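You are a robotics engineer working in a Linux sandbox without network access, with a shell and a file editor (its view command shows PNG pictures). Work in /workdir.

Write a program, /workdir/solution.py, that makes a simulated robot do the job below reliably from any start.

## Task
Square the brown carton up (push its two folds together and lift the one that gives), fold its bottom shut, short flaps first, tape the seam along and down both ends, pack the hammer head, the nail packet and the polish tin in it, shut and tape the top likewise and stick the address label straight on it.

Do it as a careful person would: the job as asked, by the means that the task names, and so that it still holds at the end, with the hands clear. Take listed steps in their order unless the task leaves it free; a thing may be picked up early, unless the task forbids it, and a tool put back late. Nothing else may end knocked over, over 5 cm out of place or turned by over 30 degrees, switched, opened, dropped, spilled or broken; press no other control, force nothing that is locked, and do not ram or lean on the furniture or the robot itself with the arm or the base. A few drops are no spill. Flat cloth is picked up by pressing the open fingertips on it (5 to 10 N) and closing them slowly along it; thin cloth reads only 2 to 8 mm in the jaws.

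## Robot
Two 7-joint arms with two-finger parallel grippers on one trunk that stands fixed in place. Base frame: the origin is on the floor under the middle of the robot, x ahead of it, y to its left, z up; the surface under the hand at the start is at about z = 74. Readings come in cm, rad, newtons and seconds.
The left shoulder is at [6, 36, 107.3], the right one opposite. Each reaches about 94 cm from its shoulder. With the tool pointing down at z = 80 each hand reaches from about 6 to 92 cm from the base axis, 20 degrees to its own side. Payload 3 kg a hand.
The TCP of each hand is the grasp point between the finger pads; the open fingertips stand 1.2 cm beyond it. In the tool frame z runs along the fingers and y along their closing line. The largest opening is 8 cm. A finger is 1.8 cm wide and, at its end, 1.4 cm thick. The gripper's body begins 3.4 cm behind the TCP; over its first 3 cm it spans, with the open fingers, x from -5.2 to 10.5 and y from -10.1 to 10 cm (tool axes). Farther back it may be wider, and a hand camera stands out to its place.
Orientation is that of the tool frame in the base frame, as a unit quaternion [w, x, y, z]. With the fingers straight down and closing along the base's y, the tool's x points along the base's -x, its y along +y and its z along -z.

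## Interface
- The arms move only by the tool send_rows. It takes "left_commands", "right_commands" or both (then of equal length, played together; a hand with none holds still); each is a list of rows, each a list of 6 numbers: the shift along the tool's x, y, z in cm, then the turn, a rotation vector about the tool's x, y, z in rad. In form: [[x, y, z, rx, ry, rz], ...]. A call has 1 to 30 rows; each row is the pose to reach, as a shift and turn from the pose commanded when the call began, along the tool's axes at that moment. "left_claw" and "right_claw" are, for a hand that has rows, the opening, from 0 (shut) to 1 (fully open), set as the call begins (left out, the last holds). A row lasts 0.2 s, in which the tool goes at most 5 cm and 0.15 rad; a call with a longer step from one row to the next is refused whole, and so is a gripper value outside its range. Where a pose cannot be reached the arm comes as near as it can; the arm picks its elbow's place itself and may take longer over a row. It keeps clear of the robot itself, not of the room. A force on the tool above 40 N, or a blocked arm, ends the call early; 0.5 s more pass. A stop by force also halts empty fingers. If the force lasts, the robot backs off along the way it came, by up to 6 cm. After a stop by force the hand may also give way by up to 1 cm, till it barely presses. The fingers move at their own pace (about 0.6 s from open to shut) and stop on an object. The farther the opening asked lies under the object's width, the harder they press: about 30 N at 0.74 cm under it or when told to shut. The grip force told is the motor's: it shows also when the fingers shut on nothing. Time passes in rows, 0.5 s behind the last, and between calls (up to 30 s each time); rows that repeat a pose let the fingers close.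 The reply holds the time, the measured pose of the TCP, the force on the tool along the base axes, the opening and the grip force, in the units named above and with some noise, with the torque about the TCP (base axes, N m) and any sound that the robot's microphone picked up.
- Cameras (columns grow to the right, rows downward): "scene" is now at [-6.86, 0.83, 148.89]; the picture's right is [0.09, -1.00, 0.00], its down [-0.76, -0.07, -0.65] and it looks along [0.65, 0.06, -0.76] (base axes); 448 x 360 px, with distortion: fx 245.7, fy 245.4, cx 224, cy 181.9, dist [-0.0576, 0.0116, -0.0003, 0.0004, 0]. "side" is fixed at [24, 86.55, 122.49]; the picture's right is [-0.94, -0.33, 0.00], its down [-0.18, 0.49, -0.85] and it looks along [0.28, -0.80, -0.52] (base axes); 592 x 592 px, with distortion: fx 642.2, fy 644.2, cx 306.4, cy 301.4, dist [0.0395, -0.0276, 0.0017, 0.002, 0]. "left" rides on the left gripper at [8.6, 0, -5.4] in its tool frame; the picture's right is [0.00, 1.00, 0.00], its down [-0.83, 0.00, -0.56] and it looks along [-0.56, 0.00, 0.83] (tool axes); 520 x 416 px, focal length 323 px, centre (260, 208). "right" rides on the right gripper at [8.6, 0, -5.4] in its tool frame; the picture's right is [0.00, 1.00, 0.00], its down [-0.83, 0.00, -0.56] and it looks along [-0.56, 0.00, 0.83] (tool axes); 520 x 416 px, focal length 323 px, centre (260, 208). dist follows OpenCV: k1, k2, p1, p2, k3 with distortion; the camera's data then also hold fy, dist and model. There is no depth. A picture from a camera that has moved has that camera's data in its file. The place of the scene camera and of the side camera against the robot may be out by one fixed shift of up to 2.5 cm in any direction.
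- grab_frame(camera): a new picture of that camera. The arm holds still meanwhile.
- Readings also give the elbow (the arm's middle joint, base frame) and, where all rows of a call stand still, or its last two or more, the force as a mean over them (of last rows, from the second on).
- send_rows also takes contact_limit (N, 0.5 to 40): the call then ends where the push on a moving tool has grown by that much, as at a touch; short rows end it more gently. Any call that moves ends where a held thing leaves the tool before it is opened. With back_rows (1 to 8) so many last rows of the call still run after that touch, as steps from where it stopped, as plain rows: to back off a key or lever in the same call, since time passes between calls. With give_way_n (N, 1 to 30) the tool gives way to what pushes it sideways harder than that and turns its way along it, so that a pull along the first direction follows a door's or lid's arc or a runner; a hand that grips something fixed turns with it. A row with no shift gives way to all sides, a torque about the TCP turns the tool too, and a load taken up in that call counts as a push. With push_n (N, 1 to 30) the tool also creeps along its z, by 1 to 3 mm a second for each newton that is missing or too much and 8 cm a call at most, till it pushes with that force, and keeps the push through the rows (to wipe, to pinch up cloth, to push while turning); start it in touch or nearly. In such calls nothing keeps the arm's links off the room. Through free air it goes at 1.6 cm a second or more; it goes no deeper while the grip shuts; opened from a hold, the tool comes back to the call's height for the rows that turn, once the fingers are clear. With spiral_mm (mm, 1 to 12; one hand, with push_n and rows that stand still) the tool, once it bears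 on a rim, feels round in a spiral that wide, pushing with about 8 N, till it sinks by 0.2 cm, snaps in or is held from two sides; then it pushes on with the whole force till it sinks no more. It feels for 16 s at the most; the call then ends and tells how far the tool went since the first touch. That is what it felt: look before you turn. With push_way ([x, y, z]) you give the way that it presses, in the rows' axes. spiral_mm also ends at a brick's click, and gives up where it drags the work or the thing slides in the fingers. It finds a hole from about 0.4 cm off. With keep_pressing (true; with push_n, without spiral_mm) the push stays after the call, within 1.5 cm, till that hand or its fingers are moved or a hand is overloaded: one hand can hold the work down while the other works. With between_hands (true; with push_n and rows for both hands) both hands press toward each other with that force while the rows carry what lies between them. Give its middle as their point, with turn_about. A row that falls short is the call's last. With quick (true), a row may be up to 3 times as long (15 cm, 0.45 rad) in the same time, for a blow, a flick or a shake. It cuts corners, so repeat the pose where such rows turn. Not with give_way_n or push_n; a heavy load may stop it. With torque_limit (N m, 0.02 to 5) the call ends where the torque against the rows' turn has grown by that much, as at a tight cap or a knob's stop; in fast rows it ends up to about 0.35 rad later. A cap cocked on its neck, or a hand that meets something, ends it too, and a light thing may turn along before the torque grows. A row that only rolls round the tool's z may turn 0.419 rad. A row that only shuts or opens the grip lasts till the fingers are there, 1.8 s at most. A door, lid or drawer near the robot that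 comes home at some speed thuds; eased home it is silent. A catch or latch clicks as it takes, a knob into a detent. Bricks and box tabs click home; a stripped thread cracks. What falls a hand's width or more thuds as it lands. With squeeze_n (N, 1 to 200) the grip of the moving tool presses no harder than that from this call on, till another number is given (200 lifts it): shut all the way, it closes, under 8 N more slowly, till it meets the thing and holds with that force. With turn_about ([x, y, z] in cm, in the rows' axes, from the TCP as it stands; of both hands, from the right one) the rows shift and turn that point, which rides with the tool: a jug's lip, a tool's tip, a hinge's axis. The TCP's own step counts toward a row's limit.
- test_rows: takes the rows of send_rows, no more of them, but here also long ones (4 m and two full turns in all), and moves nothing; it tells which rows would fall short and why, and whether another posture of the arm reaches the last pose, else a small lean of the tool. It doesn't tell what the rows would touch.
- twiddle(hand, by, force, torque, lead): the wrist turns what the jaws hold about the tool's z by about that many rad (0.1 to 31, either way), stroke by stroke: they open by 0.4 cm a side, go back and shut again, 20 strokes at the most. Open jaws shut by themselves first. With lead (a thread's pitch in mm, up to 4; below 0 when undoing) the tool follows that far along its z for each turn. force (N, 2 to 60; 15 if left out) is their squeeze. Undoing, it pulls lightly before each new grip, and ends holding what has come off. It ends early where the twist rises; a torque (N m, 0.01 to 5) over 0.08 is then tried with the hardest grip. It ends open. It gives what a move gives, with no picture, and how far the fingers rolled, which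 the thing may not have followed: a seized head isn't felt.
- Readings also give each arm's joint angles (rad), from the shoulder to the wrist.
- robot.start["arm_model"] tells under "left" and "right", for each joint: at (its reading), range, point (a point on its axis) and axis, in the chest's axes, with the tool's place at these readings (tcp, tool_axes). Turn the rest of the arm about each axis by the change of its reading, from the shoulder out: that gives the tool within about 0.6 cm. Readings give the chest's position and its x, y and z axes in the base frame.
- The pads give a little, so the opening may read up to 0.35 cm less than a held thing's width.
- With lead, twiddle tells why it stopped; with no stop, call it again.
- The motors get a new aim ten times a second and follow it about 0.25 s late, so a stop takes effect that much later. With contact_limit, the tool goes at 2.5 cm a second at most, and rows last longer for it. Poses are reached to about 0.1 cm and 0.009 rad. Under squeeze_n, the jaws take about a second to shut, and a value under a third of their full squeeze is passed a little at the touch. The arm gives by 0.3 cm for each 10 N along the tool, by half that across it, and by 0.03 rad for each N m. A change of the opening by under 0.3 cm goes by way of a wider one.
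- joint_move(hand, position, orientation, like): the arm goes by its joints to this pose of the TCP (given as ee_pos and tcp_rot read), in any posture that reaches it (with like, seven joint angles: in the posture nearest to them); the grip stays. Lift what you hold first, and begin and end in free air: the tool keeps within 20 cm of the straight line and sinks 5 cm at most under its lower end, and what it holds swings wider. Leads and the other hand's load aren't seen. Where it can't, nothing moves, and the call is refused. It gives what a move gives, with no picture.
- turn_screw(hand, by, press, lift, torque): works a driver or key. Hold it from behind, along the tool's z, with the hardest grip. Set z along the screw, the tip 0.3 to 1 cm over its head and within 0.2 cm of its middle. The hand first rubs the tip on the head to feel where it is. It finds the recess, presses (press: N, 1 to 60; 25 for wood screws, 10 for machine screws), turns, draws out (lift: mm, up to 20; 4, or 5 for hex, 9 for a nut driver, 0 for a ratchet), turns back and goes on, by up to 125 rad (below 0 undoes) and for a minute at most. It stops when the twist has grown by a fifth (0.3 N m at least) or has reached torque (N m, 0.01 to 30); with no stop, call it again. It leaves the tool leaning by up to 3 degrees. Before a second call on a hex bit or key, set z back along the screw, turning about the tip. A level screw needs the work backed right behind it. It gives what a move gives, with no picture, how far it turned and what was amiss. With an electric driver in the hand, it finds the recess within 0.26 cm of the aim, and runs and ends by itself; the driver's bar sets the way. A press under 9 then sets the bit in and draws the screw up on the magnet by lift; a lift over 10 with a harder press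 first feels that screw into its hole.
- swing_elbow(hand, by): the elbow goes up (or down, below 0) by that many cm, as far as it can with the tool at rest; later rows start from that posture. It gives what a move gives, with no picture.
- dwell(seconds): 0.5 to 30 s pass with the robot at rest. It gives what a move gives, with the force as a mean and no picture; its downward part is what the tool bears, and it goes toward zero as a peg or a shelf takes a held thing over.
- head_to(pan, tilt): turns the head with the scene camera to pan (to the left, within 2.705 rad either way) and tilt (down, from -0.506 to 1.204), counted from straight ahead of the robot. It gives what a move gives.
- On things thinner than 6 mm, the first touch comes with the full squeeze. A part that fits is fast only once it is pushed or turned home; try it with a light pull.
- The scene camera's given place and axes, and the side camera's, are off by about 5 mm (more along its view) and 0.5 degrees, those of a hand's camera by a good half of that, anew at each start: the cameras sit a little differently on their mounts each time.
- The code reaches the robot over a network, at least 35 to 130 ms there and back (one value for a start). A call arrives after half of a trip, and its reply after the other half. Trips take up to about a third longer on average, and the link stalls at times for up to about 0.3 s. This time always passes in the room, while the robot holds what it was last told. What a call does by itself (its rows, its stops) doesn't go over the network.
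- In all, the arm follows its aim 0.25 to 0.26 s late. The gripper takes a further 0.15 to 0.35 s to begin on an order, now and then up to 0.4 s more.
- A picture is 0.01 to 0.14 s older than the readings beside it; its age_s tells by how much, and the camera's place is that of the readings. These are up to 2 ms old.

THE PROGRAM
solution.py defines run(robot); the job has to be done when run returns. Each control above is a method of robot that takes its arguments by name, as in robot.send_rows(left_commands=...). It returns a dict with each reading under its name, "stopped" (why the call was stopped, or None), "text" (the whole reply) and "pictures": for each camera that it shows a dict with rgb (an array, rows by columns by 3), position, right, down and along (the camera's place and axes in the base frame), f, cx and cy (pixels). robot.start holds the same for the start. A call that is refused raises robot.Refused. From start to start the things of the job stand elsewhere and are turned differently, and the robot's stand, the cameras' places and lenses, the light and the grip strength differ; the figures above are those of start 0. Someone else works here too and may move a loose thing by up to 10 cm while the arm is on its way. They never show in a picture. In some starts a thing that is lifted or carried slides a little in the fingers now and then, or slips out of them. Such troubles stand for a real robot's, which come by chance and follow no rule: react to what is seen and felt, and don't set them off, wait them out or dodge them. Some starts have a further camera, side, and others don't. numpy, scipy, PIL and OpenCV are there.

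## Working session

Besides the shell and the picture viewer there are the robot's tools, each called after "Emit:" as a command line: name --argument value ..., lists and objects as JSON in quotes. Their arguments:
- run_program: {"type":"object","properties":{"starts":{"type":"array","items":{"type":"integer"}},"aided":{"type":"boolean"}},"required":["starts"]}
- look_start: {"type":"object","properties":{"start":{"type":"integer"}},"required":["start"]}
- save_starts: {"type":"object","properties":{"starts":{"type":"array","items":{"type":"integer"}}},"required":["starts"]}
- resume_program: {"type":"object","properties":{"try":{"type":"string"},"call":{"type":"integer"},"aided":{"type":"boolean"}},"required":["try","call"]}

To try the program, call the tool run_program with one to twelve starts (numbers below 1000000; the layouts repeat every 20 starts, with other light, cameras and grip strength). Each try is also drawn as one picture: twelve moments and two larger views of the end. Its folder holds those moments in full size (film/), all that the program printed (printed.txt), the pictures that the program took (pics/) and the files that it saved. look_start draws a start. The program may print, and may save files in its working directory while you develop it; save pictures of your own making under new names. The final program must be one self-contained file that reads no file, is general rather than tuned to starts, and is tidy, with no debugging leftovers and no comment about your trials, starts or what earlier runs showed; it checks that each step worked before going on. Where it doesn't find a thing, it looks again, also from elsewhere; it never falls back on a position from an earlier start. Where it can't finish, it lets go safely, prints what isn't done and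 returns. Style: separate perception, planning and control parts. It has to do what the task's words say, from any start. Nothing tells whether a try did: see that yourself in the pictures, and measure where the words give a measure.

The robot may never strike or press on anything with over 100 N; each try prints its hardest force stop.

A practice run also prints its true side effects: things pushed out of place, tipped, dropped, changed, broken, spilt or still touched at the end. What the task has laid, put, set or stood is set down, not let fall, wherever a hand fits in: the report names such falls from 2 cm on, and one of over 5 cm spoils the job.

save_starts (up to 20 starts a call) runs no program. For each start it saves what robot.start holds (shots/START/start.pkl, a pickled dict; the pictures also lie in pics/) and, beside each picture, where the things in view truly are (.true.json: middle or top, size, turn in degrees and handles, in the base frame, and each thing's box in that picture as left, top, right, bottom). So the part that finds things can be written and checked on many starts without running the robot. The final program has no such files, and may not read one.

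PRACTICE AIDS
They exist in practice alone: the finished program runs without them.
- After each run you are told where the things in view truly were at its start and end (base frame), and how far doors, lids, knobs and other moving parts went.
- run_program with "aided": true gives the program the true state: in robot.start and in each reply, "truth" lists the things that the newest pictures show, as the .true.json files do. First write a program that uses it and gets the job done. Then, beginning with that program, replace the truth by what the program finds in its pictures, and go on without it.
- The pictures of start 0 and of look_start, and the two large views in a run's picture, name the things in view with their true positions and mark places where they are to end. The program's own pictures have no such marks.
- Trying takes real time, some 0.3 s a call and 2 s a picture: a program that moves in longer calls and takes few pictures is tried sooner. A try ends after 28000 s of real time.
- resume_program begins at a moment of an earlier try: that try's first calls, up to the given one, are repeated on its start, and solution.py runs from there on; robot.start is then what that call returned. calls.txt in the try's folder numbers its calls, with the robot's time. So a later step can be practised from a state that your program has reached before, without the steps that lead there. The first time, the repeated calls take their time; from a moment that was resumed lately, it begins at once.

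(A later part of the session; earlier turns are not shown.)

```bash
cd /workdir; cat dev/base.py; for n in 7 13 14; do echo "#### e$n"; cat dev/e$n.py; done
```

```text
import numpy as np, cv2, pickle
from scipy.spatial.transform import Rotation as Rot, Slerp

def unit(v):
    v = np.asarray(v, float)
    return v / np.linalg.norm(v)

def frame(z, y):
    z = unit(z); y = np.asarray(y, float); y = unit(y - z * (y @ z))
    return np.column_stack([np.cross(y, z), y, z])

def frame_zx(z, x):
    z = unit(z); x = np.asarray(x, float); x = unit(x - z * (x @ z))
    return np.column_stack([x, np.cross(z, x), z])

def rotv(v):
    return Rot.from_rotvec(np.asarray(v, float)).as_matrix()
def rz(a): return rotv([0, 0, a])
def ry(a): return rotv([0, a, 0])
def rx(a): return rotv([a, 0, 0])
DOWN = frame([0, 0, -1], [0, 1, 0])
def q2m(q): return Rot.from_quat([q[1], q[2], q[3], q[0]]).as_matrix()
def m2q(m):
    q = Rot.from_matrix(m).as_quat()
    return [q[3], q[0], q[1], q[2]]
np.set_printoptions(precision=1, suppress=True, linewidth=200)

class Bot:
    def __init__(s, robot):
        s.r = robot; s.last = robot.start
        s.cmd = {h: s.meas(h) for h in ('left', 'right')}
        s.n = 0
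    def meas(s, h):
        return np.array(s.last[h + '_ee_pos'], float), q2m(s.last[h + '_tcp_rot'])
    def force(s, h): return np.array(s.last[h + '_ft_force'])
    def width(s, h): return s.last[h + '_grip_width']
    def take(s, rep):
        if 'left_ee_pos' in rep: s.last = rep
        return rep
    def rows(s, h, poses):
        p0, R0 = s.cmd[h]
        return [list(R0.T @ (p - p0)) + list(Rot.from_matrix(R0.T @ R).as_rotvec()) for p, R in poses]
    def play(s, paths, claws={}, **kw):
        n = len(next(iter(paths.values())))
        for i in range(0, n, 30):
            a = {h + '_commands': s.rows(h, P[i:i + 30]) for h, P in paths.items()}
            for h, c in claws.items(): a[h + '_claw'] = c
            rep = s.take(s.r.send_rows(**a, **kw))
            if s.extra(): print('   note:', [e[:110] for e in s.extra()])
            for h, P in paths.items():
                s.cmd[h] = P[i:i + 30][-1]
            if rep['stopped'] or 'push_n' in kw or 'give_way_n' in kw:
                for h in paths: s.cmd[h] = s.rest(h)
                if rep['stopped']:
                    pass
                    return rep
            for h in paths:
                p, R = s.rest(h)
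                e = np.linalg.norm(p - s.cmd[h][0]); a = np.linalg.norm(Rot.from_matrix(R.T @ s.cmd[h][1]).as_rotvec())
                F = np.linalg.norm(s.force(h))
                if e > 0.7 + 0.015 * F or a > 0.04 + 0.002 * F:
                    print('   off by', h, round(e, 2), round(a, 3), p, s.cmd[h][0], s.force(h), s.extra())
                    s.cmd[h] = (p, R)
        return rep
    def extra(s):
        return [l for l in s.last['text'].split('\n') if not l.startswith(('time_s', 'left_', 'right_', 'chest', 'head pan', 'stops so far')) and 'joints allow' not in l]
    def rest(s, h):
        p, R = s.meas(h); f = R.T @ s.force(h)
        if np.linalg.norm(f) > 2.5: p = p - R @ (f * [0.028, 0.028, 0.03])
        return p, R
    def line(s, a, b, n):
        rv = Rot.from_matrix(a[1].T @ b[1]).as_rotvec()
        return [(a[0] + (b[0] - a[0]) * t, a[1] @ rotv(rv * t)) for t in np.arange(1, n + 1) / n]
    def steps(s, a, b, v=4.0, w=0.13):
        ang = np.linalg.norm(Rot.from_matrix(a[1].T @ b[1]).as_rotvec())
        return max(1, int(np.ceil(max(np.linalg.norm(b[0] - a[0]) / v, ang / w))))
    def move(s, v=4.0, w=0.13, claws={}, hold=0, kw={}, **way):
        """way: left=[(p,R),...], right=[...]"""
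        ways = {h: [(np.array(p, float), R) for p, R in (W if isinstance(W, list) else [W])] for h, W in way.items()}
        paths = {h: [] for h in ways}
        cur = {h: s.cmd[h] for h in ways}
        for k in range(max(len(W) for W in ways.values())):
            nxt = {h: (W[k] if k < len(W) else W[-1]) for h, W in ways.items()}
            nxt = {h: (p, cur[h][1] if R is None else R) for h, (p, R) in nxt.items()}
            n = max(s.steps(cur[h], nxt[h], v, w) for h in ways)
            for h in ways: paths[h] += s.line(cur[h], nxt[h], n)
            cur = nxt
        for h in ways: paths[h] += [cur[h]] * hold
        return s.play(paths, claws, **kw)
    def go(s, h, *way, claw=None, v=4.0, w=0.13, hold=0, **kw):
        return s.move(v=v, w=w, claws={} if claw is None else {h: claw}, hold=hold, kw=kw, **{h: list(way)})
    def grip(s, h, c, n=1, **kw):
        return s.play({h: [s.cmd[h]] * n}, {h: c}, **kw)
    def jm(s, h, p, R, like=None):
        a = dict(hand=h, position=list(map(float, p)), orientation=m2q(R))
        if like is not None: a['like'] = list(map(float, like))
        rep = s.take(s.r.joint_move(**a)); s.cmd[h] = (np.array(p, float), R)
        return rep
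    def pic(s, cam, name=None):
        rep = s.take(s.r.grab_frame(camera=cam))
        p = rep['pictures'][cam]
        if name:
            pickle.dump((p, rep.get('truth')), open(name + '.pkl', 'wb'))
            cv2.imwrite(name + '.png', p['rgb'][..., ::-1])
        return p
    def show(s, tag=''):
        L = s.last
        print(tag, 't=%.1f' % L['time_s'], ' | '.join('%s %s F%s w%.2f' % (h[0].upper(), np.array(L[h + '_ee_pos']), np.array(L[h + '_ft_force']), L[h + '_grip_width']) for h in ('left', 'right')))

CAM_P = np.array([8.6, 0, -5.4]); CAM_A = unit([-0.5632, 0, 0.8263])
def look_pose(target, direction, dist, right):
    """tool pose that puts the hand camera at dist from target, looking along direction."""
    a = unit(direction); r = np.asarray(right, float); r = unit(r - a * (r @ a))
    C = np.column_stack([r, np.cross(a, r), a])
    T = np.column_stack([[0, 1, 0], np.cross(CAM_A, [0, 1, 0]), CAM_A])
    R = C @ T.T
    return np.asarray(target, float) - a * dist - R @ CAM_P, R

def state(b, cam='side', name=None):
    b.pic(cam, name)
    T = b.last['truth']; T = T['things'] if isinstance(T, dict) else T
    th = {t['name']: t for t in T}
    o = []
    for n, t in th.items():
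        if 'now' in t: o.append('%s=%.0f' % (''.join(w[0] for w in n.split()[2:]).replace('bw', 'Bw') if 'wall' in n else n.split()[2][0].upper() + n.split()[3][0], t['now']))
    s = ' '.join(sorted(o))
    for n in ('brown carton', 'brown carton inside'):
        if n in th: t = th[n]; s += ' | %s %s y%s t%s' % (n[-6:], t.get('centre', t.get('top')), t['yaw'], t.get('tilt'))
    print('[%s] %s' % (name, s))
    return th

def project(pic, P):
    P = np.asarray(P, float) - pic['position']
    z = P @ pic['along']; x = P @ pic['right'] / z; y = P @ pic['down'] / z
    if 'dist' in pic:
        k1, k2, p1, p2, k3 = pic['dist']; r2 = x * x + y * y; g = 1 + r2 * (k1 + r2 * (k2 + r2 * k3))
        x, y = x * g + 2 * p1 * x * y + p2 * (r2 + 2 * x * x), y * g + p1 * (r2 + 2 * y * y) + 2 * p2 * x * y
    return np.stack([pic['cx'] + pic['f'] * x, pic['cy'] + pic.get('fy', pic['f']) * y], -1)

def rectify(pic, o, u, v, ur, vr, res, grid=True):
    U, V = np.meshgrid(np.arange(ur[0], ur[1], 1 / res), np.arange(vr[1], vr[0], -1 / res))
    q = project(pic, np.asarray(o, float) + U[..., None] * u + V[..., None] * v).astype(np.float32) - 0.5
    im = cv2.remap(pic['rgb'], q[..., 0], q[..., 1], cv2.INTER_CUBIC)[..., ::-1].copy()
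    if grid:
        for a in range(int(ur[0]), int(ur[1]) + 1):
            for c in range(int(vr[0]), int(vr[1]) + 1):
                x, y = int(round((a - ur[0]) * res)), int(round((vr[1] - c) * res))
                cv2.circle(im, (x, y), 2 if a % 5 == 0 and c % 5 == 0 else 1, (0, 255, 0) if a % 5 == 0 and c % 5 == 0 else (255, 255, 0), -1)
                if a % 5 == 0 and c % 5 == 0: cv2.putText(im, '%d,%d' % (a, c), (x + 2, y - 3), 0, 0.35, (0, 255, 0), 1)
    return im

def lean(a, deg, cam_up=True):
    """fingers point down and toward horizontal direction a; closing across it"""
    a = unit(a); t = np.radians(deg)
    z = a * np.sin(t) + np.array([0, 0, -np.cos(t)])
    x = a * np.cos(t) + np.array([0, 0, np.sin(t)])
    return frame_zx(z, x if cam_up else -x)
def tip(p, R, off=(0, 0, 1.2)):
    return np.asarray(p, float) - R @ np.asarray(off, float), R
A = lambda *v: np.array(v, float)
def truth0(b):
    T = b.last['truth']; T = T['things'] if isinstance(T, dict) else T
    return {t['name']: t for t in T}
def phi(b, cam='scene'):
    b.pic(cam); th = truth0(b)
    for n, f in (('brown carton left wall', 0), ('brown carton right wall', 0), ('brown carton back wall', 1)):
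        if n in th: return abs(180 * f - th[n]['now'])
def ph(b):
    th = truth0(b)
    for n, f in (('brown carton left wall', 0), ('brown carton right wall', 0), ('brown carton back wall', 1)):
        if n in th: return abs(180 * f - th[n]['now'])
def gun_tool(P, a, t, ug=-4.0, n=(0, 0, -1)):
    """tool pose with the roller's centre at P, gun tilted a deg against the surface normal n, travel t"""
    a = np.radians(a); n = unit(n); t = unit(t)
    u = n * np.cos(a) + t * np.sin(a); v = n * np.sin(a) - t * np.cos(a)
    return np.asarray(P, float) + (ug - 14.15) * u + 3.35 * v, np.column_stack([-u, v, np.cross(-u, v)])
def ft(b, h, tag=''):
    L = b.last
    print(tag, 'p', np.array(L[h + '_ee_pos']), 'F', np.array(L[h + '_ft_force']), 'T', np.round(L[h + '_ft_torque'], 2).tolist(), 'w%.2f g%.0f' % (L[h + '_grip_width'], L[h + '_grasp_force']))
def quarter(b, C, half, psi0, psi1, grab, C1, lift, op=0.55, pre=0.22):
    """turn the carton about y. C: its middle now, C1: its middle afterwards, half: half width along y, grab: grip point from the middle now"""
    def poses(mid, t, gap):
        Q = ry(np.radians((psi1 - psi0) * t)); o = {}
        for h, sg in (('left', 1), ('right', -1)):
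            R = Q @ ry(np.radians(psi0)) @ lean([0, -sg, 0], 58, True)
            o[h] = tip(mid + Q @ grab + [0, sg * (half + gap), 0], R, (0.9, 0, 1.2))
        return o
    up = lambda P, dz: {h: (p + [0, 0, dz], R) for h, (p, R) in P.items()}
    seq = lambda *Ps: {h: [P[h] for P in Ps] for h in Ps[0]}
    b.move(claws=dict(left=op, right=op), **seq(up(poses(C, 0, 3.5), 8), poses(C, 0, 3), poses(C, 0, 1)))
    b.move(v=0.3, hold=3, **seq(poses(C, 0, -pre))); b.show('grip')
    hi = lambda t: C + (C1 - C) * t + [0, 0, lift(t)]
    b.move(v=1.5, w=0.1, hold=2, **seq(*[poses(hi(t), t, -pre) for t in np.linspace(0, 1, 10)])); b.show('turned')
    b.move(v=0.4, hold=2, **seq(poses(C1, 1, -pre))); b.show('down')
    b.move(v=0.5, **seq(poses(C1, 1, 1), poses(C1, 1, 3)))
    b.move(**seq(up(poses(C1, 1, 5), 8)))
def flap_pose(H, e, th, r, gam, sgn):
    """open hand whose inner finger holds a flap (hinge H, e = outward) at th deg; sgn: tool y = sgn*e"""
    t, g = np.radians(th), np.radians(gam); up = A(0, 0, 1)
    z = -e * np.sin(g) - up * np.cos(g); R = frame(z, sgn * e)
    w = -e * np.sin(t) + up * np.cos(t); n = e * np.cos(t) + up * np.sin(t)
    off = min([R @ A(0, -sgn * y, 1.2) for y in (4.0, 5.4)], key=lambda o: o @ n)
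    mid = R @ A(0, -sgn * 4.7, 1.2)
    return H + w * (r - mid @ w) + n * (0.35 - off @ n), R
def mid(th):
    for p, q in (('brown carton', 'brown carton back wall'), ('brown carton left wall', 'brown carton right wall')):
        if p in th and q in th: return (A(*th[p]['centre']) + th[q]['centre']) / 2
    return A(*th['brown carton inside']['top'])
def long_pose(H, e, th, r, tilt=45):
    t = np.radians(th); up = A(0, 0, 1); R = lean(-e, tilt, False)
    w = -e * np.sin(t) + up * np.cos(t); n = e * np.cos(t) + up * np.sin(t)
    off = min([R @ A(x, 0, 1.2) for x in (0.9, -0.9)], key=lambda o: o @ n); m = R @ A(0, 0, 1.2)
    return H + w * (r - m @ w) + n * (0.35 - off @ n), R
def press(b, h, n, way=(0, 0, -1), rows=5):
    return b.play({h: [b.cmd[h]] * rows}, push_n=n, keep_pressing=True, push_way=list(b.cmd[h][1].T @ unit(way)))
def half_turn(b, C, C1, half=7.35, op=0.7, pre=0.25, l0=65):
    def poses(mid, t, gap):
        Q = ry(np.pi * t); deg = l0 + (180 - 2 * l0) * t; o = {}
        e = -0.9 if deg < 90 else 0.9
        for h, sg in (('left', 1), ('right', -1)):
            o[h] = tip(mid + Q @ A(0, sg * (half + gap), -1.1 - e), Q @ lean([0, -sg, 0], deg, False), (e, 0, 1.2))
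        return o
    up = lambda P, dz: {h: (p + [0, 0, dz], R) for h, (p, R) in P.items()}
    seq = lambda *Ps: {h: [P[h] for P in Ps] for h in Ps[0]}
    b.move(claws=dict(left=op, right=op), **seq(up(poses(C, 0, 5), 10), poses(C, 0, 3), poses(C, 0, 1)))
    b.move(v=0.3, hold=3, **seq(poses(C, 0, -pre))); b.show('grip')
    H = A(*C[:2], 91.5); H1 = A(*C1[:2], 89)
    b.move(v=1.5, w=0.1, hold=2, **seq(*[poses(H + (H1 - H) * t ** 3, t, -pre) for t in np.linspace(0, 1, 17)])); b.show('turned'); print(np.array(b.last['left_joint angles']), np.array(b.last['right_joint angles']))
    b.move(v=1.5, hold=1, **seq(poses(C1 + [0, 0, 1], 1, -pre)))
    b.move(v=0.4, hold=2, **seq(poses(C1, 1, -pre))); b.show('down')
    b.move(v=0.5, **seq(poses(C1, 1, 1), poses(C1, 1, 3)))
    b.move(**seq(up(poses(C1, 1, 5), 14)))
def out_pose(H, e, th, r, R):
    """fingertips on the inner face of a flap at th deg"""
    t = np.radians(th); up = A(0, 0, 1)
    w = -e * np.sin(t) + up * np.cos(t); n = -(e * np.cos(t) + up * np.sin(t))
    off = min([R @ A(x, 0, 1.2) for x in (0.9, -0.9)], key=lambda o: o @ n); m = R @ A(0, 0, 1.2)
    return H + w * (r - m @ w) - n * (off @ n), R
def in_pose(H, e, th, r, R):
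    """fingertips on the outer face of a flap at th deg"""
    t = np.radians(th); up = A(0, 0, 1)
    w = -e * np.sin(t) + up * np.cos(t); n = e * np.cos(t) + up * np.sin(t)
    off = min([R @ A(x, 0, 1.2) for x in (0.9, -0.9)], key=lambda o: o @ n)
    return H + w * r + n * 0.35 - off, R
def finger_pose(H, e, th, r, R, gap):
    """outer finger of an open hand (closing along e) on a flap's outer face"""
    t = np.radians(th); up = A(0, 0, 1)
    w = -e * np.sin(t) + up * np.cos(t); n = e * np.cos(t) + up * np.sin(t)
    sg = np.sign(R[:, 1] @ e)
    off = min([R @ A(x, sg * gap / 2, 1.2) for x in (0.9, -0.9)], key=lambda o: o[2])
    return H + w * r + n * 0.35 - off, R
def roll(b, h, poses, way, n, **k):
    return b.go(h, *poses, push_n=n, push_way=list(b.cmd[h][1].T @ unit(way)), **k)
#### e7
def run(robot):
    b = Bot(robot)
    X, Ay = 48.0, 27.6
    def servo(F):
        for i in range(5):
            f = -b.force('right')[1]
            if abs(f - F) < 1.3: break
            b.go('right', (b.cmd['right'][0] + [0, np.clip((F - f) * 0.06, -1, 0.5), 0], None), hold=1, v=0.25)
    ll, zl, lr, zr = 4, 74.2, -4, 74.35
    RL = lean([0, -1, 0], ll, True); RR = lean([0, 1, 0], lr, False)
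    l = lambda y, z: tip([X, y, z], RL, (0.9, 0, 1.2)); r = lambda y, z: tip([X, y, z], RR, (-0.9, 0, 1.2))
    b.move(left=[l(Ay + 1.5, zl + 1), l(Ay + 1.5, zl), l(Ay + 0.05, zl)], right=[r(Ay - 35.5, zr + 2), r(Ay - 35.5, zr), r(Ay - 34.1, zr)], v=1, hold=1)
    servo(10)
    b.go('right', (b.cmd['right'][0] + [0, 0, 1.2], None), v=0.3, hold=1)
    b.pic('scene')
    for F in (14, 18, 22, 26, 30, 34):
        servo(F); a = ph(b); print(F, a)
        if a > 3.5: break
    servo(7); b.show('gave'); print(ph(b))
    def pose(phi, tau, By, th, lag, rl, pre):
        f, t = np.radians(phi - tau), np.radians(tau)
        B = A(X, By, 74.38); w = A(0, -np.cos(f), np.sin(f)); n = A(0, np.sin(f), np.cos(f))
        Ap = B + 20 * A(0, np.cos(t), np.sin(t)); C = B + 14 * w
        dz = 1.8 * np.sin(np.radians(min(th, 48))) - 0.3
        h = (dz - 0.36 * np.cos(f)) / np.sin(f)
        P = Ap + A(0, (max(h, 0) * w + 0.36 * n)[1] - pre, dz)
        return tip(P, lean([0, -1, 0], th), (0.9, 0, 1.2)), tip(C + [0, -0.36 * np.sin(f) + pre, 0], lean([0, 1, 0], rl, False), (-0.9, 0, 1.2 - lag))
    def track(keys):
        L, R = [], []
        for k0, k1 in zip(keys, keys[1:]):
            n = int(max(abs(k1[0] - k0[0]) / 2, abs(k1[3] - k0[3]) / 4, abs(k1[2] - k0[2]) / 1, 1))
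            for s in np.arange(1, n + 1) / n:
                l, r = pose(*(A(*k0) + (A(*k1) - A(*k0)) * s)); L.append(l); R.append(r)
        rep = b.play(dict(left=L + L[-1:] * 3, right=R + R[-1:] * 3)); b.show(keys[-1][0]); state(b, name='k%d' % keys[-1][0])
        return not rep['stopped']
    B0 = Ay - 20
    K = [(7, 0, B0, 4, 0.5, -4, 0.3), (24, 0, B0, 4, 0.7, 0, 0.25), (30, 0, B0 - 7, 4, 0.75, 0, 0.2), (50, 0, B0 - 10, 25, 0.75, 0, 0.15), (65, 0, B0 - 10, 45, 0.9, 0, 0.1), (80, 0, B0 - 10, 48, 2, 0, 0.1),
         (100, 18, B0 - 10, 60, 2, 0, 0.1), (140, 42, B0 - 10, 75, 2, 15, 0.1), (101, 16, B0 - 10, 65, 2, 5, 0), (85, 10, B0 - 10, 60, 2, 0, 0)]
    l0, r0 = pose(*K[0]); b.move(left=[l0], right=[r0], v=0.3)
    for k in range(len(K) - 1):
        if not track(K[k:k + 2]): return
    b.move(left=[(b.cmd['left'][0] + [0, 5, 3], None)], right=[(b.cmd['right'][0] + [0, -6, 0], None)], v=0.5)
    state(b, name='rel')
#### e13
def run(robot):
    b = Bot(robot)
    b.move(left=[(b.cmd['left'][0] + [0, 3, 12], None)], right=[(b.cmd['right'][0] + [0, -3, 12], None), ([48, -14, 100], DOWN)])
    quarter(b, A(48, 7.0, 81.3), 10.35, -35, 55, A(0, 0, 0), A(52, 7, 85.6), lambda t: 1 + 3 * np.sin(np.pi * t))
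    b.move(left=[([52, 25, 102], DOWN)], right=[([52, -11, 102], DOWN)], claws=dict(left=1, right=1))
    th = state(b, name='a0')
    C = A(*th['brown carton inside']['top']); print(C, th['brown carton'])
    C = (A(*th['brown carton front wall' if 'brown carton front wall' in th else 'brown carton']['centre']) + th['brown carton back wall']['centre']) / 2
    def go(*keys):
        b.move(v=1, hold=2, **{h: [flap_pose(A(C[0], C[1] + sg * 10, 89.8), A(0, sg, 0), t, r, 15, sg) for t, r in keys] for h, sg in (('left', 1), ('right', -1))})
    go((-25, 5.5)); go((0, 5), (30, 4.5), (60, 4), (90, 3.3)); b.show(90); state(b, name='a1')
    go((110, 3), (130, 3)); b.show(130); state(b, name='a2')
    go((145, 3)); b.show(145); state(b, name='a3')
    go((110, 3), (70, 3), (30, 5)); state(b, name='a4')
#### e14
def mid(th):
    for p, q in (('brown carton', 'brown carton back wall'), ('brown carton left wall', 'brown carton right wall')):
        if p in th and q in th: return (A(*th[p]['centre']) + th[q]['centre']) / 2
    return A(*th['brown carton inside']['top'])
def long_pose(H, e, th, r, tilt=45):
    t = np.radians(th); up = A(0, 0, 1); R = lean(-e, tilt, False)
    w = -e * np.sin(t) + up * np.cos(t); n = e * np.cos(t) + up * np.sin(t)
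    off = min([R @ A(x, 0, 1.2) for x in (0.9, -0.9)], key=lambda o: o @ n); m = R @ A(0, 0, 1.2)
    return H + w * (r - m @ w) + n * (0.35 - off @ n), R
def run(robot):
    b = Bot(robot); C = A(52.1, 7.15, 0)
    def go(*keys):
        b.move(v=1, hold=2, **{h: [flap_pose(A(C[0], C[1] + sg * 10, 89.8), A(0, sg, 0), t, r, 15, sg) for t, r in keys] for h, sg in (('left', 1), ('right', -1))})
    for t in (152, 160, 168):
        go((t, 3.2)); b.show(t); state(b)
        if np.linalg.norm(b.force('left')) > 12: break
    go((110, 3), (70, 3), (30, 5)); state(b)
    go((70, 3), (110, 3), (t - 5, 3.2)); robot.dwell(seconds=25)
    go((110, 3), (70, 3), (30, 5)); state(b)
    b.move(left=[([52, 22, 104], DOWN), ([59.3, 12, 104], rz(-np.pi / 2) @ DOWN), ([59.3, 7.1, 102], None)], right=[([52, -12, 104], DOWN), ([52, -22, 104], DOWN), ([52, -22, 104], DOWN)], claws=dict(left=0.5))
    b.go('left', ([59.3, 7.1, 95.3], None), v=2); b.grip('left', 0, 3); b.show('pinch')
    b.go('left', *[(C + rz(a) @ A(7.2, 0, 95.3), rz(a - np.pi / 2) @ DOWN) for a in np.linspace(0, np.pi / 2, 10)[1:]], w=0.08, hold=2); b.show('spun')
    b.grip('left', 0.4, 3); b.go('left', (b.cmd['left'][0] + [0, 0, 6], None), (b.cmd['left'][0] + [0, 8, 6], None))
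    th = state(b, name='a0'); C = mid(th); print(C)
    def go(*keys):
        b.move(v=1, hold=2, **{h: [long_pose(A(C[0] + 4, C[1] + sg * 7, 90.2), A(0, sg, 0), t, r) for t, r in keys] for h, sg in (('left', 1), ('right', -1))})
    b.move(claws=dict(left=0.4, right=0.4), **{h: [long_pose(A(C[0] + 4, C[1] + sg * 11, 94), A(0, sg, 0), 0, 5)] for h, sg in (('left', 1), ('right', -1))})
    go((-20, 5.5))
    for t in (15, 30, 60, 90):
        go((t - 15, 5), (t, 5 if t < 90 else 4)); b.show(t); state(b, name='l%d' % t)
```

```bash
cd /workdir; for n in 15 16 18 20 21 22 23 24 26 27 29; do echo "#### e$n"; cat dev/e$n.py; done
```

```text
#### e15
def run(robot):
    b = Bot(robot); C = A(52.1, 7.9, 0); Z = 90.55; ey = A(0, 1, 0)
    def go(*keys):
        b.move(v=1, hold=2, **{h: [long_pose(A(C[0] + 4, C[1] + sg * 7, 90.2), A(0, sg, 0), t, r) for t, r in keys] for h, sg in (('left', 1), ('right', -1))})
    go((94, 4)); robot.dwell(seconds=4); b.show('hold'); go((60, 5), (30, 5), (0, 6))
    th = state(b, name='a0'); C = mid(th); print(C)
    RS = lean([1, 0, 0], 25, False); X = C[0] - 6
    b.move(left=[([C[0], C[1] + 12, 102], None), tip([X, C[1], 99], RS)], right=[([56, -8, 104], None), ([54, -19, 100], rz(0.17) @ DOWN)], claws=dict(left=1, right=0.6))
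    b.go('left', tip([X, C[1], 95], RS), tip([X, C[1], Z + 0.3], RS), v=1, hold=2); b.show('straddle'); state(b, name='a1')
    b.pic('right'); b.pic('scene'); g = truth0(b)['red tape gun']; print(g)
    Rg = rz(np.radians(g['yaw'])); p = A(*g['centre']) + Rg @ [-4, -1.7, 0]; R = Rg @ DOWN
    b.go('right', (p + [0, 0, 8], R), (p, R), v=2, hold=1); b.grip('right', 0, 4); ft(b, 'right', 'shut')
    T = [-1, 0, 0]; xf = C[0] + 10.35 + 1.3
    b.go('right', (p + [0, 0, 24], R), gun_tool([xf + 4, -14, 88], 25, T), gun_tool([xf + 3, C[1], 85], 25, T), gun_tool([xf + 1, C[1], 84.5], 25, T), hold=2); ft(b, 'right', 'free')
    b.go('right', gun_tool([xf - 1, C[1], 84.5], 25, T), contact_limit=2, v=0.2); ft(b, 'right', 'touch')
    xf = b.cmd['right'][0][0] - gun_tool([0, 0, 0], 25, T)[0][0]; print('xf', xf - C[0])
    b.go('right', gun_tool([xf - 0.25, C[1], 84.5], 25, T), hold=3); ft(b, 'right', 'press'); b.show()
    for z in (86, 88, 89.8):
        b.go('right', gun_tool([xf - 0.25, C[1], z], 25, T), v=0.5, hold=2); ft(b, 'right', z)
    state(b, name='a3')
    for a in (30, 60, 90):
        r = np.radians(a); b.go('right', gun_tool([xf - 0.25 - 1.9 * (1 - np.cos(r)), C[1], 89.8 + 1.9 * np.sin(r)], 25, T), v=0.4, hold=2); ft(b, 'right', 'c%d' % a)
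    b.go('right', gun_tool([C[0] + 4, C[1], Z + 1.15], 25, T), v=0.5, hold=2); ft(b, 'right', 'top'); b.show()
    state(b, name='a4'); b.pic('scene', 'a5')
#### e16
def press(b, h, n, way=(0, 0, -1), rows=5):
    return b.play({h: [b.cmd[h]] * rows}, push_n=n, keep_pressing=True, push_way=list(b.cmd[h][1].T @ unit(way)))
def run(robot):
    b = Bot(robot); C = A(52.0, 7.9, 0); Z = 90.55
    RS = lean([1, 0, 0], 25, False); X = C[0] - 4
    b.go('left', tip([X, C[1], 96], RS), tip([X, C[1], 92.5], RS), v=1, claw=0.8); b.go('left', tip([X, C[1], Z + 0.6], RS), v=0.5, claw=0.6, hold=1)
    press(b, 'left', 18); b.show('straddle'); state(b, name='a1')
    b.pic('scene'); g = truth0(b)['red tape gun']
    Rg = rz(np.radians(g['yaw'])); p = A(*g['centre']) + Rg @ [-4, -1.7, 0]; R = Rg @ DOWN
    b.go('right', (p + [0, 0, 8], R), (p, R), v=2, hold=2); b.grip('right', 0, 4); ft(b, 'right', 'shut')
    T = [-1, 0, 0]; xf = C[0] + 10.35 + 1.3; th = 35
    b.go('right', (p + [0, 0, 24], R), gun_tool([xf + 4, -14, 88], th, T), gun_tool([xf + 3, C[1], 85], th, T), gun_tool([xf + 1, C[1], 84.5], th, T), hold=2); ft(b, 'right', 'free')
    b.go('right', gun_tool([xf - 0.4, C[1], 84.5], th, T), v=0.3, hold=3); ft(b, 'right', 'press'); b.show()
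    for z in (86, 88, 89.8):
        b.go('right', gun_tool([xf - 0.4, C[1], z], th, T), v=0.5, hold=2); ft(b, 'right', z)
    state(b, name='a3')
    for a in (30, 60, 90):
        r = np.radians(a); b.go('right', gun_tool([xf - 0.3 - 1.9 * (1 - np.cos(r)), C[1], 89.8 + 1.95 * np.sin(r)], th, T), v=0.4, hold=2); ft(b, 'right', 'c%d' % a)
    b.go('right', gun_tool([C[0] + 7, C[1], Z + 1.15], 25, T), v=0.5, hold=2); ft(b, 'right', 'top'); b.show()
    b.go('right', gun_tool([C[0] + 4, C[1], Z + 1.15], 25, T), v=0.5, hold=2); ft(b, 'right', 'top'); b.show()
    state(b, name='a4'); b.pic('scene', 'a5')
#### e18
def run(robot):
    b = Bot(robot); C = A(52.0, 7.9, 0); Z = 90.35
    T = [-1, 0, 0]; xf = C[0] + 10.35; xn = C[0] - 10.35
    G = lambda x, z, th: gun_tool([x, C[1], z], th, T)
    b.cmd['right'] = G(xf + 0.9, 89.8, 35)
    b.go('right', *[G(xf + 0.9, 89.8, t) for t in (25, 15, 5, -5)], w=0.06, hold=2); ft(b, 'right', 'up')
    for a in (0, 30, 60, 90):
        r = np.radians(a); b.go('right', G(xf + (1 - 0.1 * np.cos(r)) * np.cos(r), Z + np.sin(r), -5), v=0.4, hold=2); ft(b, 'right', 'c%d' % a)
    dn = lambda: list(b.cmd['right'][1].T @ A(0, 0, -1))
    for x in (8, 5):
        b.go('right', G(C[0] + x, Z + 1, -5), v=0.5, hold=2); ft(b, 'right', 'top'); b.show()
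    state(b, name='a1')
    RS = lean([0, -1, 0], 45, False); P = A(C[0], C[1] + 5.3, Z)
    b.go('left', (b.cmd['left'][0] + [-1, 0, 3], None), v=1); state(b, name='a2'); ft(b, 'right', 'alone')
    b.go('left', (b.cmd['left'][0] + [-2, 8, 2], None), tip(P + [-3, 4, 4], RS), tip(P + [0, 0, 2], RS, (0.9, 0, 1.2)), tip(P + [0, 0, 0.2], RS, (0.9, 0, 1.2)), v=2)
    press(b, 'left', 15); b.show('side'); state(b, name='a3')
    for x, th in ((0, -15), (-5, -25), (-9.5, -40)):
        b.go('right', G(C[0] + x, Z + 1, th), v=0.7, w=0.05, hold=2); ft(b, 'right', 'top'); b.show()
    state(b, name='a4')
#### e20
def run(robot):
    b = Bot(robot); C = A(52.0, 7.9, 0); Z = 90.35
    T = [-1, 0, 0]; xf = C[0] + 10.35; xn = C[0] - 10.35
    G = lambda x, z, th: gun_tool([x, C[1], z], th, T)
    b.cmd['right'] = G(C[0] - 9.5, Z + 1, -40)
    for a, th in ((0, -45), (30, -55), (60, -68), (90, -80)):
        r = np.radians(a); b.go('right', G(xn + 0.2 - 0.95 * np.sin(r), Z - 0.1 + 0.95 * np.cos(r), th), v=0.4, w=0.05, hold=2); ft(b, 'right', 'c%d' % a)
    for z in (88.5, 86.5, 84.5):
        b.go('right', G(xn - 0.75, z, -80), v=0.5, hold=2); ft(b, 'right', z); b.show()
    for th in (-55, -45, -41, -38, -35):
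        a = np.radians(th + 90); d = max(1.2, -1.05 * np.cos(a) + 2.55 * np.sin(a))
        b.go('right', G(xn - d + 0.4, 84.5, th), v=0.5, w=0.05, hold=2); ft(b, 'right', th)
        if 'snap' in b.last['text']: break
    b.go('right', G(xn - d - 5, 84.5, th), v=0.5, w=0.05, hold=2); ft(b, 'right', 'off')
    b.go('right', gun_tool([xn - 7, -10, 86], th, T), v=2, hold=2); ft(b, 'right', 'off')
    b.go('left', (b.cmd['left'][0] + [0, 2, 4], None), ([50, 35, 112], DOWN))
    state(b, name='a2'); b.pic('scene', 'a3')
    b.go('left', ([35, 8, 95], DOWN)); b.pic('left', 'a4')
    b.go('left', ([35, 25, 110], DOWN), ([55, 25, 110], rz(-np.pi / 2) @ DOWN), ([69, 8, 100], rz(-np.pi * 0.9) @ DOWN)); b.pic('left', 'a5')
#### e21
def run(robot):
    b = Bot(robot); C = A(52.2, 8.0, 85.6); T = [-1, 0, 0]
    b.go('left', (b.cmd['left'][0] + [0, 2, 3], None), (b.cmd['left'][0] + [0, 6, 5], None))
    Rg = rz(np.radians(10)); p = A(57.4, -16.6, 76.9) + Rg @ [-4, -1.7, 0]; R = Rg @ DOWN
    b.go('right', gun_tool([37, 0, 90], -35, T), gun_tool([48, -14, 90], -35, T), (p + [0, 0, 18], R), (p + [0, 0, 2], R), hold=2); ft(b, 'right', 'above')
    b.go('right', (p + [0, 0, -1], R), v=0.3, contact_limit=4); ft(b, 'right', 'down'); b.grip('right', 0.6, 3); b.go('right', (p + [0, 0, 18], R))
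    half_turn(b, C, A(52, 8, 78.85))
    th = state(b, name='a0'); b.pic('scene', 'a1')
#### e22
def run(robot):
    b = Bot(robot); C = A(51.7, 8.0, 0); ey = A(0, 1, 0); ex = A(1, 0, 0)
    S = {'left': (C + A(0, 7, 83.4), ey, lean(-ey, 25, False)), 'right': (C + A(0, -7, 83.4), -ey, lean(ey, 25, False))}
    def go(*keys, **k):
        return b.move(v=1, hold=2, **k, **{h: [out_pose(H, e, t, r, R) for t, r in keys] for h, (H, e, R) in S.items()})
    b.move(**{h: [(C + A(0, 0, 104) + 20 * e, DOWN), (C + A(0, 0, 100) + 14 * e, R), out_pose(H, e, 8, 9, R)] for h, (H, e, R) in S.items()}, claws=dict(left=0.5, right=0.5))
    go((10, 6), (-10, 5.5), (-30, 5), (-45, 4.5)); b.show(45); state(b, 'scene')
    for t in (60, 75, 90, 105, 120, 135, 150):
        go((-t, 4.2)); b.show(t); state(b, 'scene')
        if np.linalg.norm(b.force('left')) > 9: break
    go(*[(-a, 4.5) for a in range(t, -1, -15)], (10, 9)); state(b, name='a0')
#### e23
def run(robot):
    b = Bot(robot); C = A(51.7, 8.0, 0); ey = A(0, 1, 0); ex = A(1, 0, 0)
    b.move(left=[([45, 35, 100], rz(-1.0) @ DOWN)], right=[([48, -20, 102], DOWN)])
    for p, yaw, top, op, put in (([41.1, 45.2], -103, 77, 0.6, (2.5, 3.4)), ([50.7, 35.7], -48, 76.8, 0.8, (3, -2.6))):
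        R = rz(np.radians(yaw)) @ DOWN; z = top - 1.6 + 1.2
        b.go('left', ([*p, 98], R), ([*p, z + 3], R), claw=op); b.go('left', ([*p, z], R), v=1, hold=1); b.grip('left', 0, 4)
        q = C + A(*put, 0)
        b.go('left', ([*p, 98], R), (q + [0, 0, 98], DOWN), (q + [0, 0, 83], DOWN), hold=3); ft(b, 'left', 'over')
        b.go('left', (q + [0, 0, 78], DOWN), v=0.4, contact_limit=4); ft(b, 'left', 'down')
        b.grip('left', b.width('left') / 8 + 0.1, 4); print(b.last['text'][-200:]); b.go('left', (q + [0, 0, 100], DOWN)); b.pic('left', 'p%d' % top)
    b.go('left', ([50, 30, 102], DOWN)); state(b, name='a0')
#### e24
def run(robot):
    b = Bot(robot); C = A(51.95, 8.05, 0); ey = A(0, 1, 0); ex = A(1, 0, 0)
    p = [45.3, -30.5]; R = rz(np.pi / 2) @ DOWN; z = 77.2 - 1.6 + 1.2; R2 = rz(np.pi * 0.999) @ DOWN
    b.go('right', ([*p, 98], R), ([*p, z + 3], R), claw=1); b.go('right', ([*p, z], R), v=1, hold=1); b.grip('right', 0, 4)
    q = C + A(-4.5, 0, 0)
    b.go('right', ([*p, 98], R), (q + [0, 0, 98], R2), (q + [0, 0, 88], R2), hold=3); ft(b, 'right', 'over')
    b.go('right', (q + [0, 0, 78], R2), v=0.4, contact_limit=3); ft(b, 'right', 'down')
    b.grip('right', b.width('right') / 8 + 0.08, 4); b.go('right', (q + [0, 0, 102], R2), ([50, -10, 108], rz(np.pi / 2) @ DOWN), claw=0.8)
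    b.go('right', ([50, -10, 108], rz(-np.pi / 2) @ DOWN), hold=3)
    b.go('left', ([50, 14, 108], lean(-ey, 56, True)), hold=3); b.pic('left', 'f0'); print(b.meas('right'), b.width('right'))
    b.move(left=[([60, 25, 108], DOWN)], right=[([40, -15, 108], DOWN)])
    S = {'left': (C + A(10, 0, 83.0), ex, -1), 'right': (C + A(-10, 0, 83.0), -ex, 1)}
    def go(*keys, **k):
        return b.move(v=1, hold=2, **k, **{h: [flap_pose(H, e, t, r, 15, sg) for t, r in keys] for h, (H, e, sg) in S.items()})
    b.move(claws=dict(left=1, right=1), **{h: [(flap_pose(H, e, -25, 5.5, 15, sg)[0] + [0, 0, 8], flap_pose(H, e, -25, 5.5, 15, sg)[1])] for h, (H, e, sg) in S.items()})
    print(np.array(b.last['left_joint angles']), np.array(b.last['right_joint angles']))
    go((-25, 5.5)); go((0, 5), (30, 4.5), (60, 4), (90, 3.3)); b.show(90); state(b, name='a1')
    for t in (110, 125, 135, 145, 155):
        go((t, 3.2)); b.show(t); state(b)
        if max(np.linalg.norm(b.force(h)) for h in S) > 12: break
    robot.dwell(seconds=10)
    go((110, 3), (70, 3), (30, 5)); state(b, name='a2')
#### e26
def run(robot):
    b = Bot(robot); C = A(51.9, 7.5, 0); ey = A(0, 1, 0); ex = A(1, 0, 0); Z = 83.75
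    b.move(left=[(b.cmd['left'][0] + [0, 0, 8], None), ([56, 25, 102], rz(np.pi / 2) @ DOWN)], right=[(b.cmd['right'][0] + [0, 0, 8], None), ([46, -12, 102], rz(np.pi / 2) @ DOWN)])
    S = {'left': (C + A(0, 7, 83.4), ey, lean(-ey, 55, True)), 'right': (C + A(0, -7, 83.4), -ey, lean(ey, 55, True))}
    def go(*keys, **k):
        return b.move(v=1, hold=2, **k, **{h: [in_pose(H, e, t, r, R) for t, r in keys] for h, (H, e, R) in S.items()})
    b.move(**{h: [(C + A(0, 0, 100) + 22 * e, R), in_pose(H, e, -92, 9.5, R)] for h, (H, e, R) in S.items()}, claws=dict(left=0.5, right=0.3))
    go((-95, 8), (-95, 6.2), (-75, 6.2), (-55, 6), (-35, 5.7), (-15, 5.5), (8, 5)); b.show(8); robot.dwell(seconds=4); go((-15, 5.5), (-35, 6), (-50, 8)); state(b, 'scene')
    RH = lean(-ey, 10, False); hold = lambda z: tip(C + A(0, 2.5, z), RH)
    b.go('left', (b.cmd['left'][0] + [0, 3, 10], None), (C + A(0, 18, 102), rz(np.pi / 2) @ DOWN), (C + A(0, 12, 102), DOWN), hold(96), hold(86), claw=1)
    b.go('left', hold(82.3), v=1, hold=2); b.show('hold'); state(b, name='a0')
    H, e, R = S['right']; H = H + [6, 0, 0]
    for keys in (((-40, 6), (-15, 5.5), (0, 5)), ((20, 5),), ((40, 4.5),), ((55, 4.5),)):
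        b.go('right', *[in_pose(H, e, t, r, R) for t, r in keys], v=1, hold=2); b.show(keys[-1]); state(b, 'scene')
    b.go('left', hold(96), v=2)
    b.go('right', *[in_pose(H, e, t, 4.2, R) for t in (70, 85, 95)], v=1, hold=2); b.show(95); state(b, name='a1')
    RS = lean([1, 0, 0], 25, False); H = C + A(-4, 7, 83.4)
    f = lambda t, r: finger_pose(H, ey, t, r, RS, 6.4)
    b.go('left', (C + A(-8, 12, 100), RS), (f(-45, 7.5)[0] + [0, 0, 5], RS), f(-45, 7), claw=0.8)
    for keys in (((-35, 6), (-15, 5.7), (0, 5.5)), ((20, 5.2), (40, 5)), ((60, 4.5), (75, 4.2), (88, 3.8))):
        b.go('left', *[f(t, r) for t, r in keys], v=1, hold=2); b.show(keys[-1]); state(b, 'scene')
    press(b, 'left', 18); b.show('straddle')
    b.go('right', (b.cmd['right'][0] + [0, -2, 4], None), ([54, -19, 100], DOWN), claw=0.6); state(b, name='a2')
#### e27
def run(robot):
    b = Bot(robot); C = A(51.9, 7.5, 0); Z = 83.75; T = [-1, 0, 0]; xf = C[0] + 10.35; xn = C[0] - 10.35
    b.go('right', (b.cmd['right'][0] + [3, 0, 0.5], None), (b.cmd['right'][0] + [5, -4, 5], None), ([56, -19, 100], DOWN))
    Rg = rz(np.radians(10)); p = A(57.6, -16.6, 76.9) + Rg @ [-3.8, -1.7, 0]; R = Rg @ DOWN
    b.go('right', (p + [0, 0, 8], R), (p, R), v=2, hold=2, claw=0.6); b.grip('right', 0, 4); ft(b, 'right', 'shut')
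    G = lambda x, z, th, y=C[1]: gun_tool([x, y, z], th, T, -3.8)
    def where():
        p, R = b.cmd['right']; return p + R @ [-17.95, -3.35, 0]
    b.go('right', (p + [0, 0, 20], R), G(xf + 4, Z + 2, 20, -12), G(xf + 4, Z, 20), G(xf + 2, Z - 5.8, 20), hold=3); ft(b, 'right', 'free')
    roll(b, 'right', [G(xf + 2, Z - 5.8, 20)], [-1, 0, 0], 4.5, hold=10); ft(b, 'right', 'press'); print(where(), b.extra())
    x = where()[0]
    for z, th in ((Z - 3, 15), (Z - 0.5, 5)):
        roll(b, 'right', [G(where()[0], z, th)], [-1, 0, 0], 4.5, v=0.4, w=0.04, hold=2); ft(b, 'right', z); print(where())
    b.go('right', *[G(xf + 1.0 * np.cos(r), Z + 1.15 * np.sin(r), -5) for r in np.radians([0, 30, 60, 90])], v=0.4, w=0.05, hold=2); ft(b, 'right', 'corner')
    for x in (10, 7.5, 5):
        roll(b, 'right', [G(C[0] + x, where()[2], -5)], [0, 0, -1], 8, v=0.5, hold=3); ft(b, 'right', x); print(where())
    RS = lean([0, -1, 0], 45, False); P = A(C[0], C[1] + 5.3, Z)
    b.go('left', (b.cmd['left'][0] + [-1, 0, 3], None), (b.cmd['left'][0] + [-3, 8, 5], None), tip(P + [-3, 4, 4], RS), tip(P + [0, 0, 2], RS, (0.9, 0, 1.2)), tip(P + [0, 0, 0.2], RS, (0.9, 0, 1.2)), v=2)
    press(b, 'left', 15); b.show('side')
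    for x, th in ((-3, -20), (-10, -30)):
        roll(b, 'right', [G(C[0] + x, where()[2], th)], [0, 0, -1], 8, v=0.6, w=0.04, hold=2); ft(b, 'right', x); print(where())
    b.go('right', *[G(xn - np.sin(r), Z - 0.1 + 1.1 * np.cos(r), th) for r, th in zip(np.radians([0, 30, 60, 90]), (-40, -52, -64, -75))], G(xn - 1, Z - 0.7, -75), v=0.4, w=0.05, hold=2); ft(b, 'right', 'corner')
    for z in (Z - 0.7, Z - 3, Z - 5.8):
        roll(b, 'right', [G(where()[0], z, -75)], [1, 0, 0], 4.5, v=0.4, hold=3); ft(b, 'right', z); print(where())
    x = where()[0]
    for th in (-55, -45, -41, -38, -35):
        a = np.radians(th + 90); d = max(1.2, -1.05 * np.cos(a) + 2.55 * np.sin(a))
        b.go('right', G(x + 1.2 - d, Z - 5.8, th), v=0.5, w=0.05, hold=2); ft(b, 'right', th)
        if 'snap' in b.last['text']: break
    b.go('right', G(x - 3, Z - 5.8, th), G(x - 3, Z + 3, -35), G(48, Z + 3, -35, -12), (p + [0, 0, 18], R), (p + [0, 0, 2], R), hold=2); ft(b, 'right', 'above')
    b.go('right', (p + [0, 0, -1], R), v=0.3, contact_limit=4); ft(b, 'right', 'down'); b.grip('right', 0.6, 3); b.go('right', (p + [0, 0, 22], R))
    b.go('left', (b.cmd['left'][0] + [0, 2, 4], None), ([44, 30, 102], DOWN))
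    state(b, name='a2'); b.pic('scene', 'a3')
#### e29
def run(robot):
    b = Bot(robot); C = A(52.0, 7.5, 0); Z = 83.75; ey = A(0, 1, 0)
    b.go('right', ([56, 0, 102], DOWN), ([62, 22, 92], rz(-np.pi / 2) @ DOWN), claw=1)
    def LR(g, be=50):
        g = np.radians(g); be = np.radians(be); f = A(np.cos(g), 0, -np.sin(g))
        return frame_zx(f * np.cos(be) - ey * np.sin(be), -(ey * np.cos(be) + f * np.sin(be))), f
    R, f = LR(42); P = A(56.8 + 2.2, 43 + 1.2, 81.5) - 2.16 * f
    b.go('left', (P + [-4, 2, 12], R), claw=0.45, hold=1); print(np.array(b.last['left_joint angles']))
    b.go('left', (P + [-3, 0, 0], R), hold=1); b.pic('left', 'a0')
    b.go('left', (P, R), v=1, hold=2); b.show('at'); b.pic('left', 'a1'); print(np.array(b.last['left_joint angles']))
    b.grip('left', 0, 5); b.show('shut'); b.pic('left', 'a2')
    b.go('left', (P + [0.3, 0, 2], R), (P + [1.5, 0, 5], R), (P + [2, 0, 10], R), v=0.5, hold=2); b.show('up'); b.pic('left', 'a3'); print(truth0(b).get('address label'))
    R, f = LR(45); E = C + A(4.5, 3.7 + 1.2, Z); T = E - 9 * LR(49)[1]
    b.move(left=[(P + [0, 0, 14], R), (T + [0, 0, 4], R), (T + [0, 0, 1], R)], right=[([62, -5, 100], DOWN), ([62, -5, 100], DOWN), ([62, -5, 100], DOWN)], claws=dict(right=0), hold=2)
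    b.pic('left', 'b0'); b.pic('side', 's0'); print(truth0(b).get('address label'), np.array(b.last['left_joint angles']))
    for i, (dx, dz, g) in enumerate(((6.3, 5.8, 45), (7.2, 4.5, 45), (7.8, 3.5, 45))):
        b.go('left', (E + [-dx, 0, dz], LR(g)[0]), v=0.4, hold=2); b.show(i); b.pic('side', 's%d' % (i + 1)); print(truth0(b).get('address label'))
    RR = lean([-0.6, 0.8, 0], 30, True)
    Q = C + A(3, 3.7, Z)
    b.go('right', tip(Q + [2, -2, 6], RR), tip(Q + [0, 0, 1], RR), v=2); press(b, 'right', 6); b.show('pressed'); b.pic('side', 's4'); print(truth0(b).get('address label'))
    b.grip('left', 0.2, 4); b.pic('left', 'b1'); b.show('open')
    p = b.cmd['left'][0]
    for i, d in enumerate(((-1, 0.5, 0), (-2.5, 1.5, 0), (-4, 4, 1))):
        b.go('left', (p + d, None), v=0.4, hold=2); b.show(d); b.pic('left', 'b%d' % (i + 2)); print(truth0(b).get('address label'))
    b.pic('side', 's5')
```

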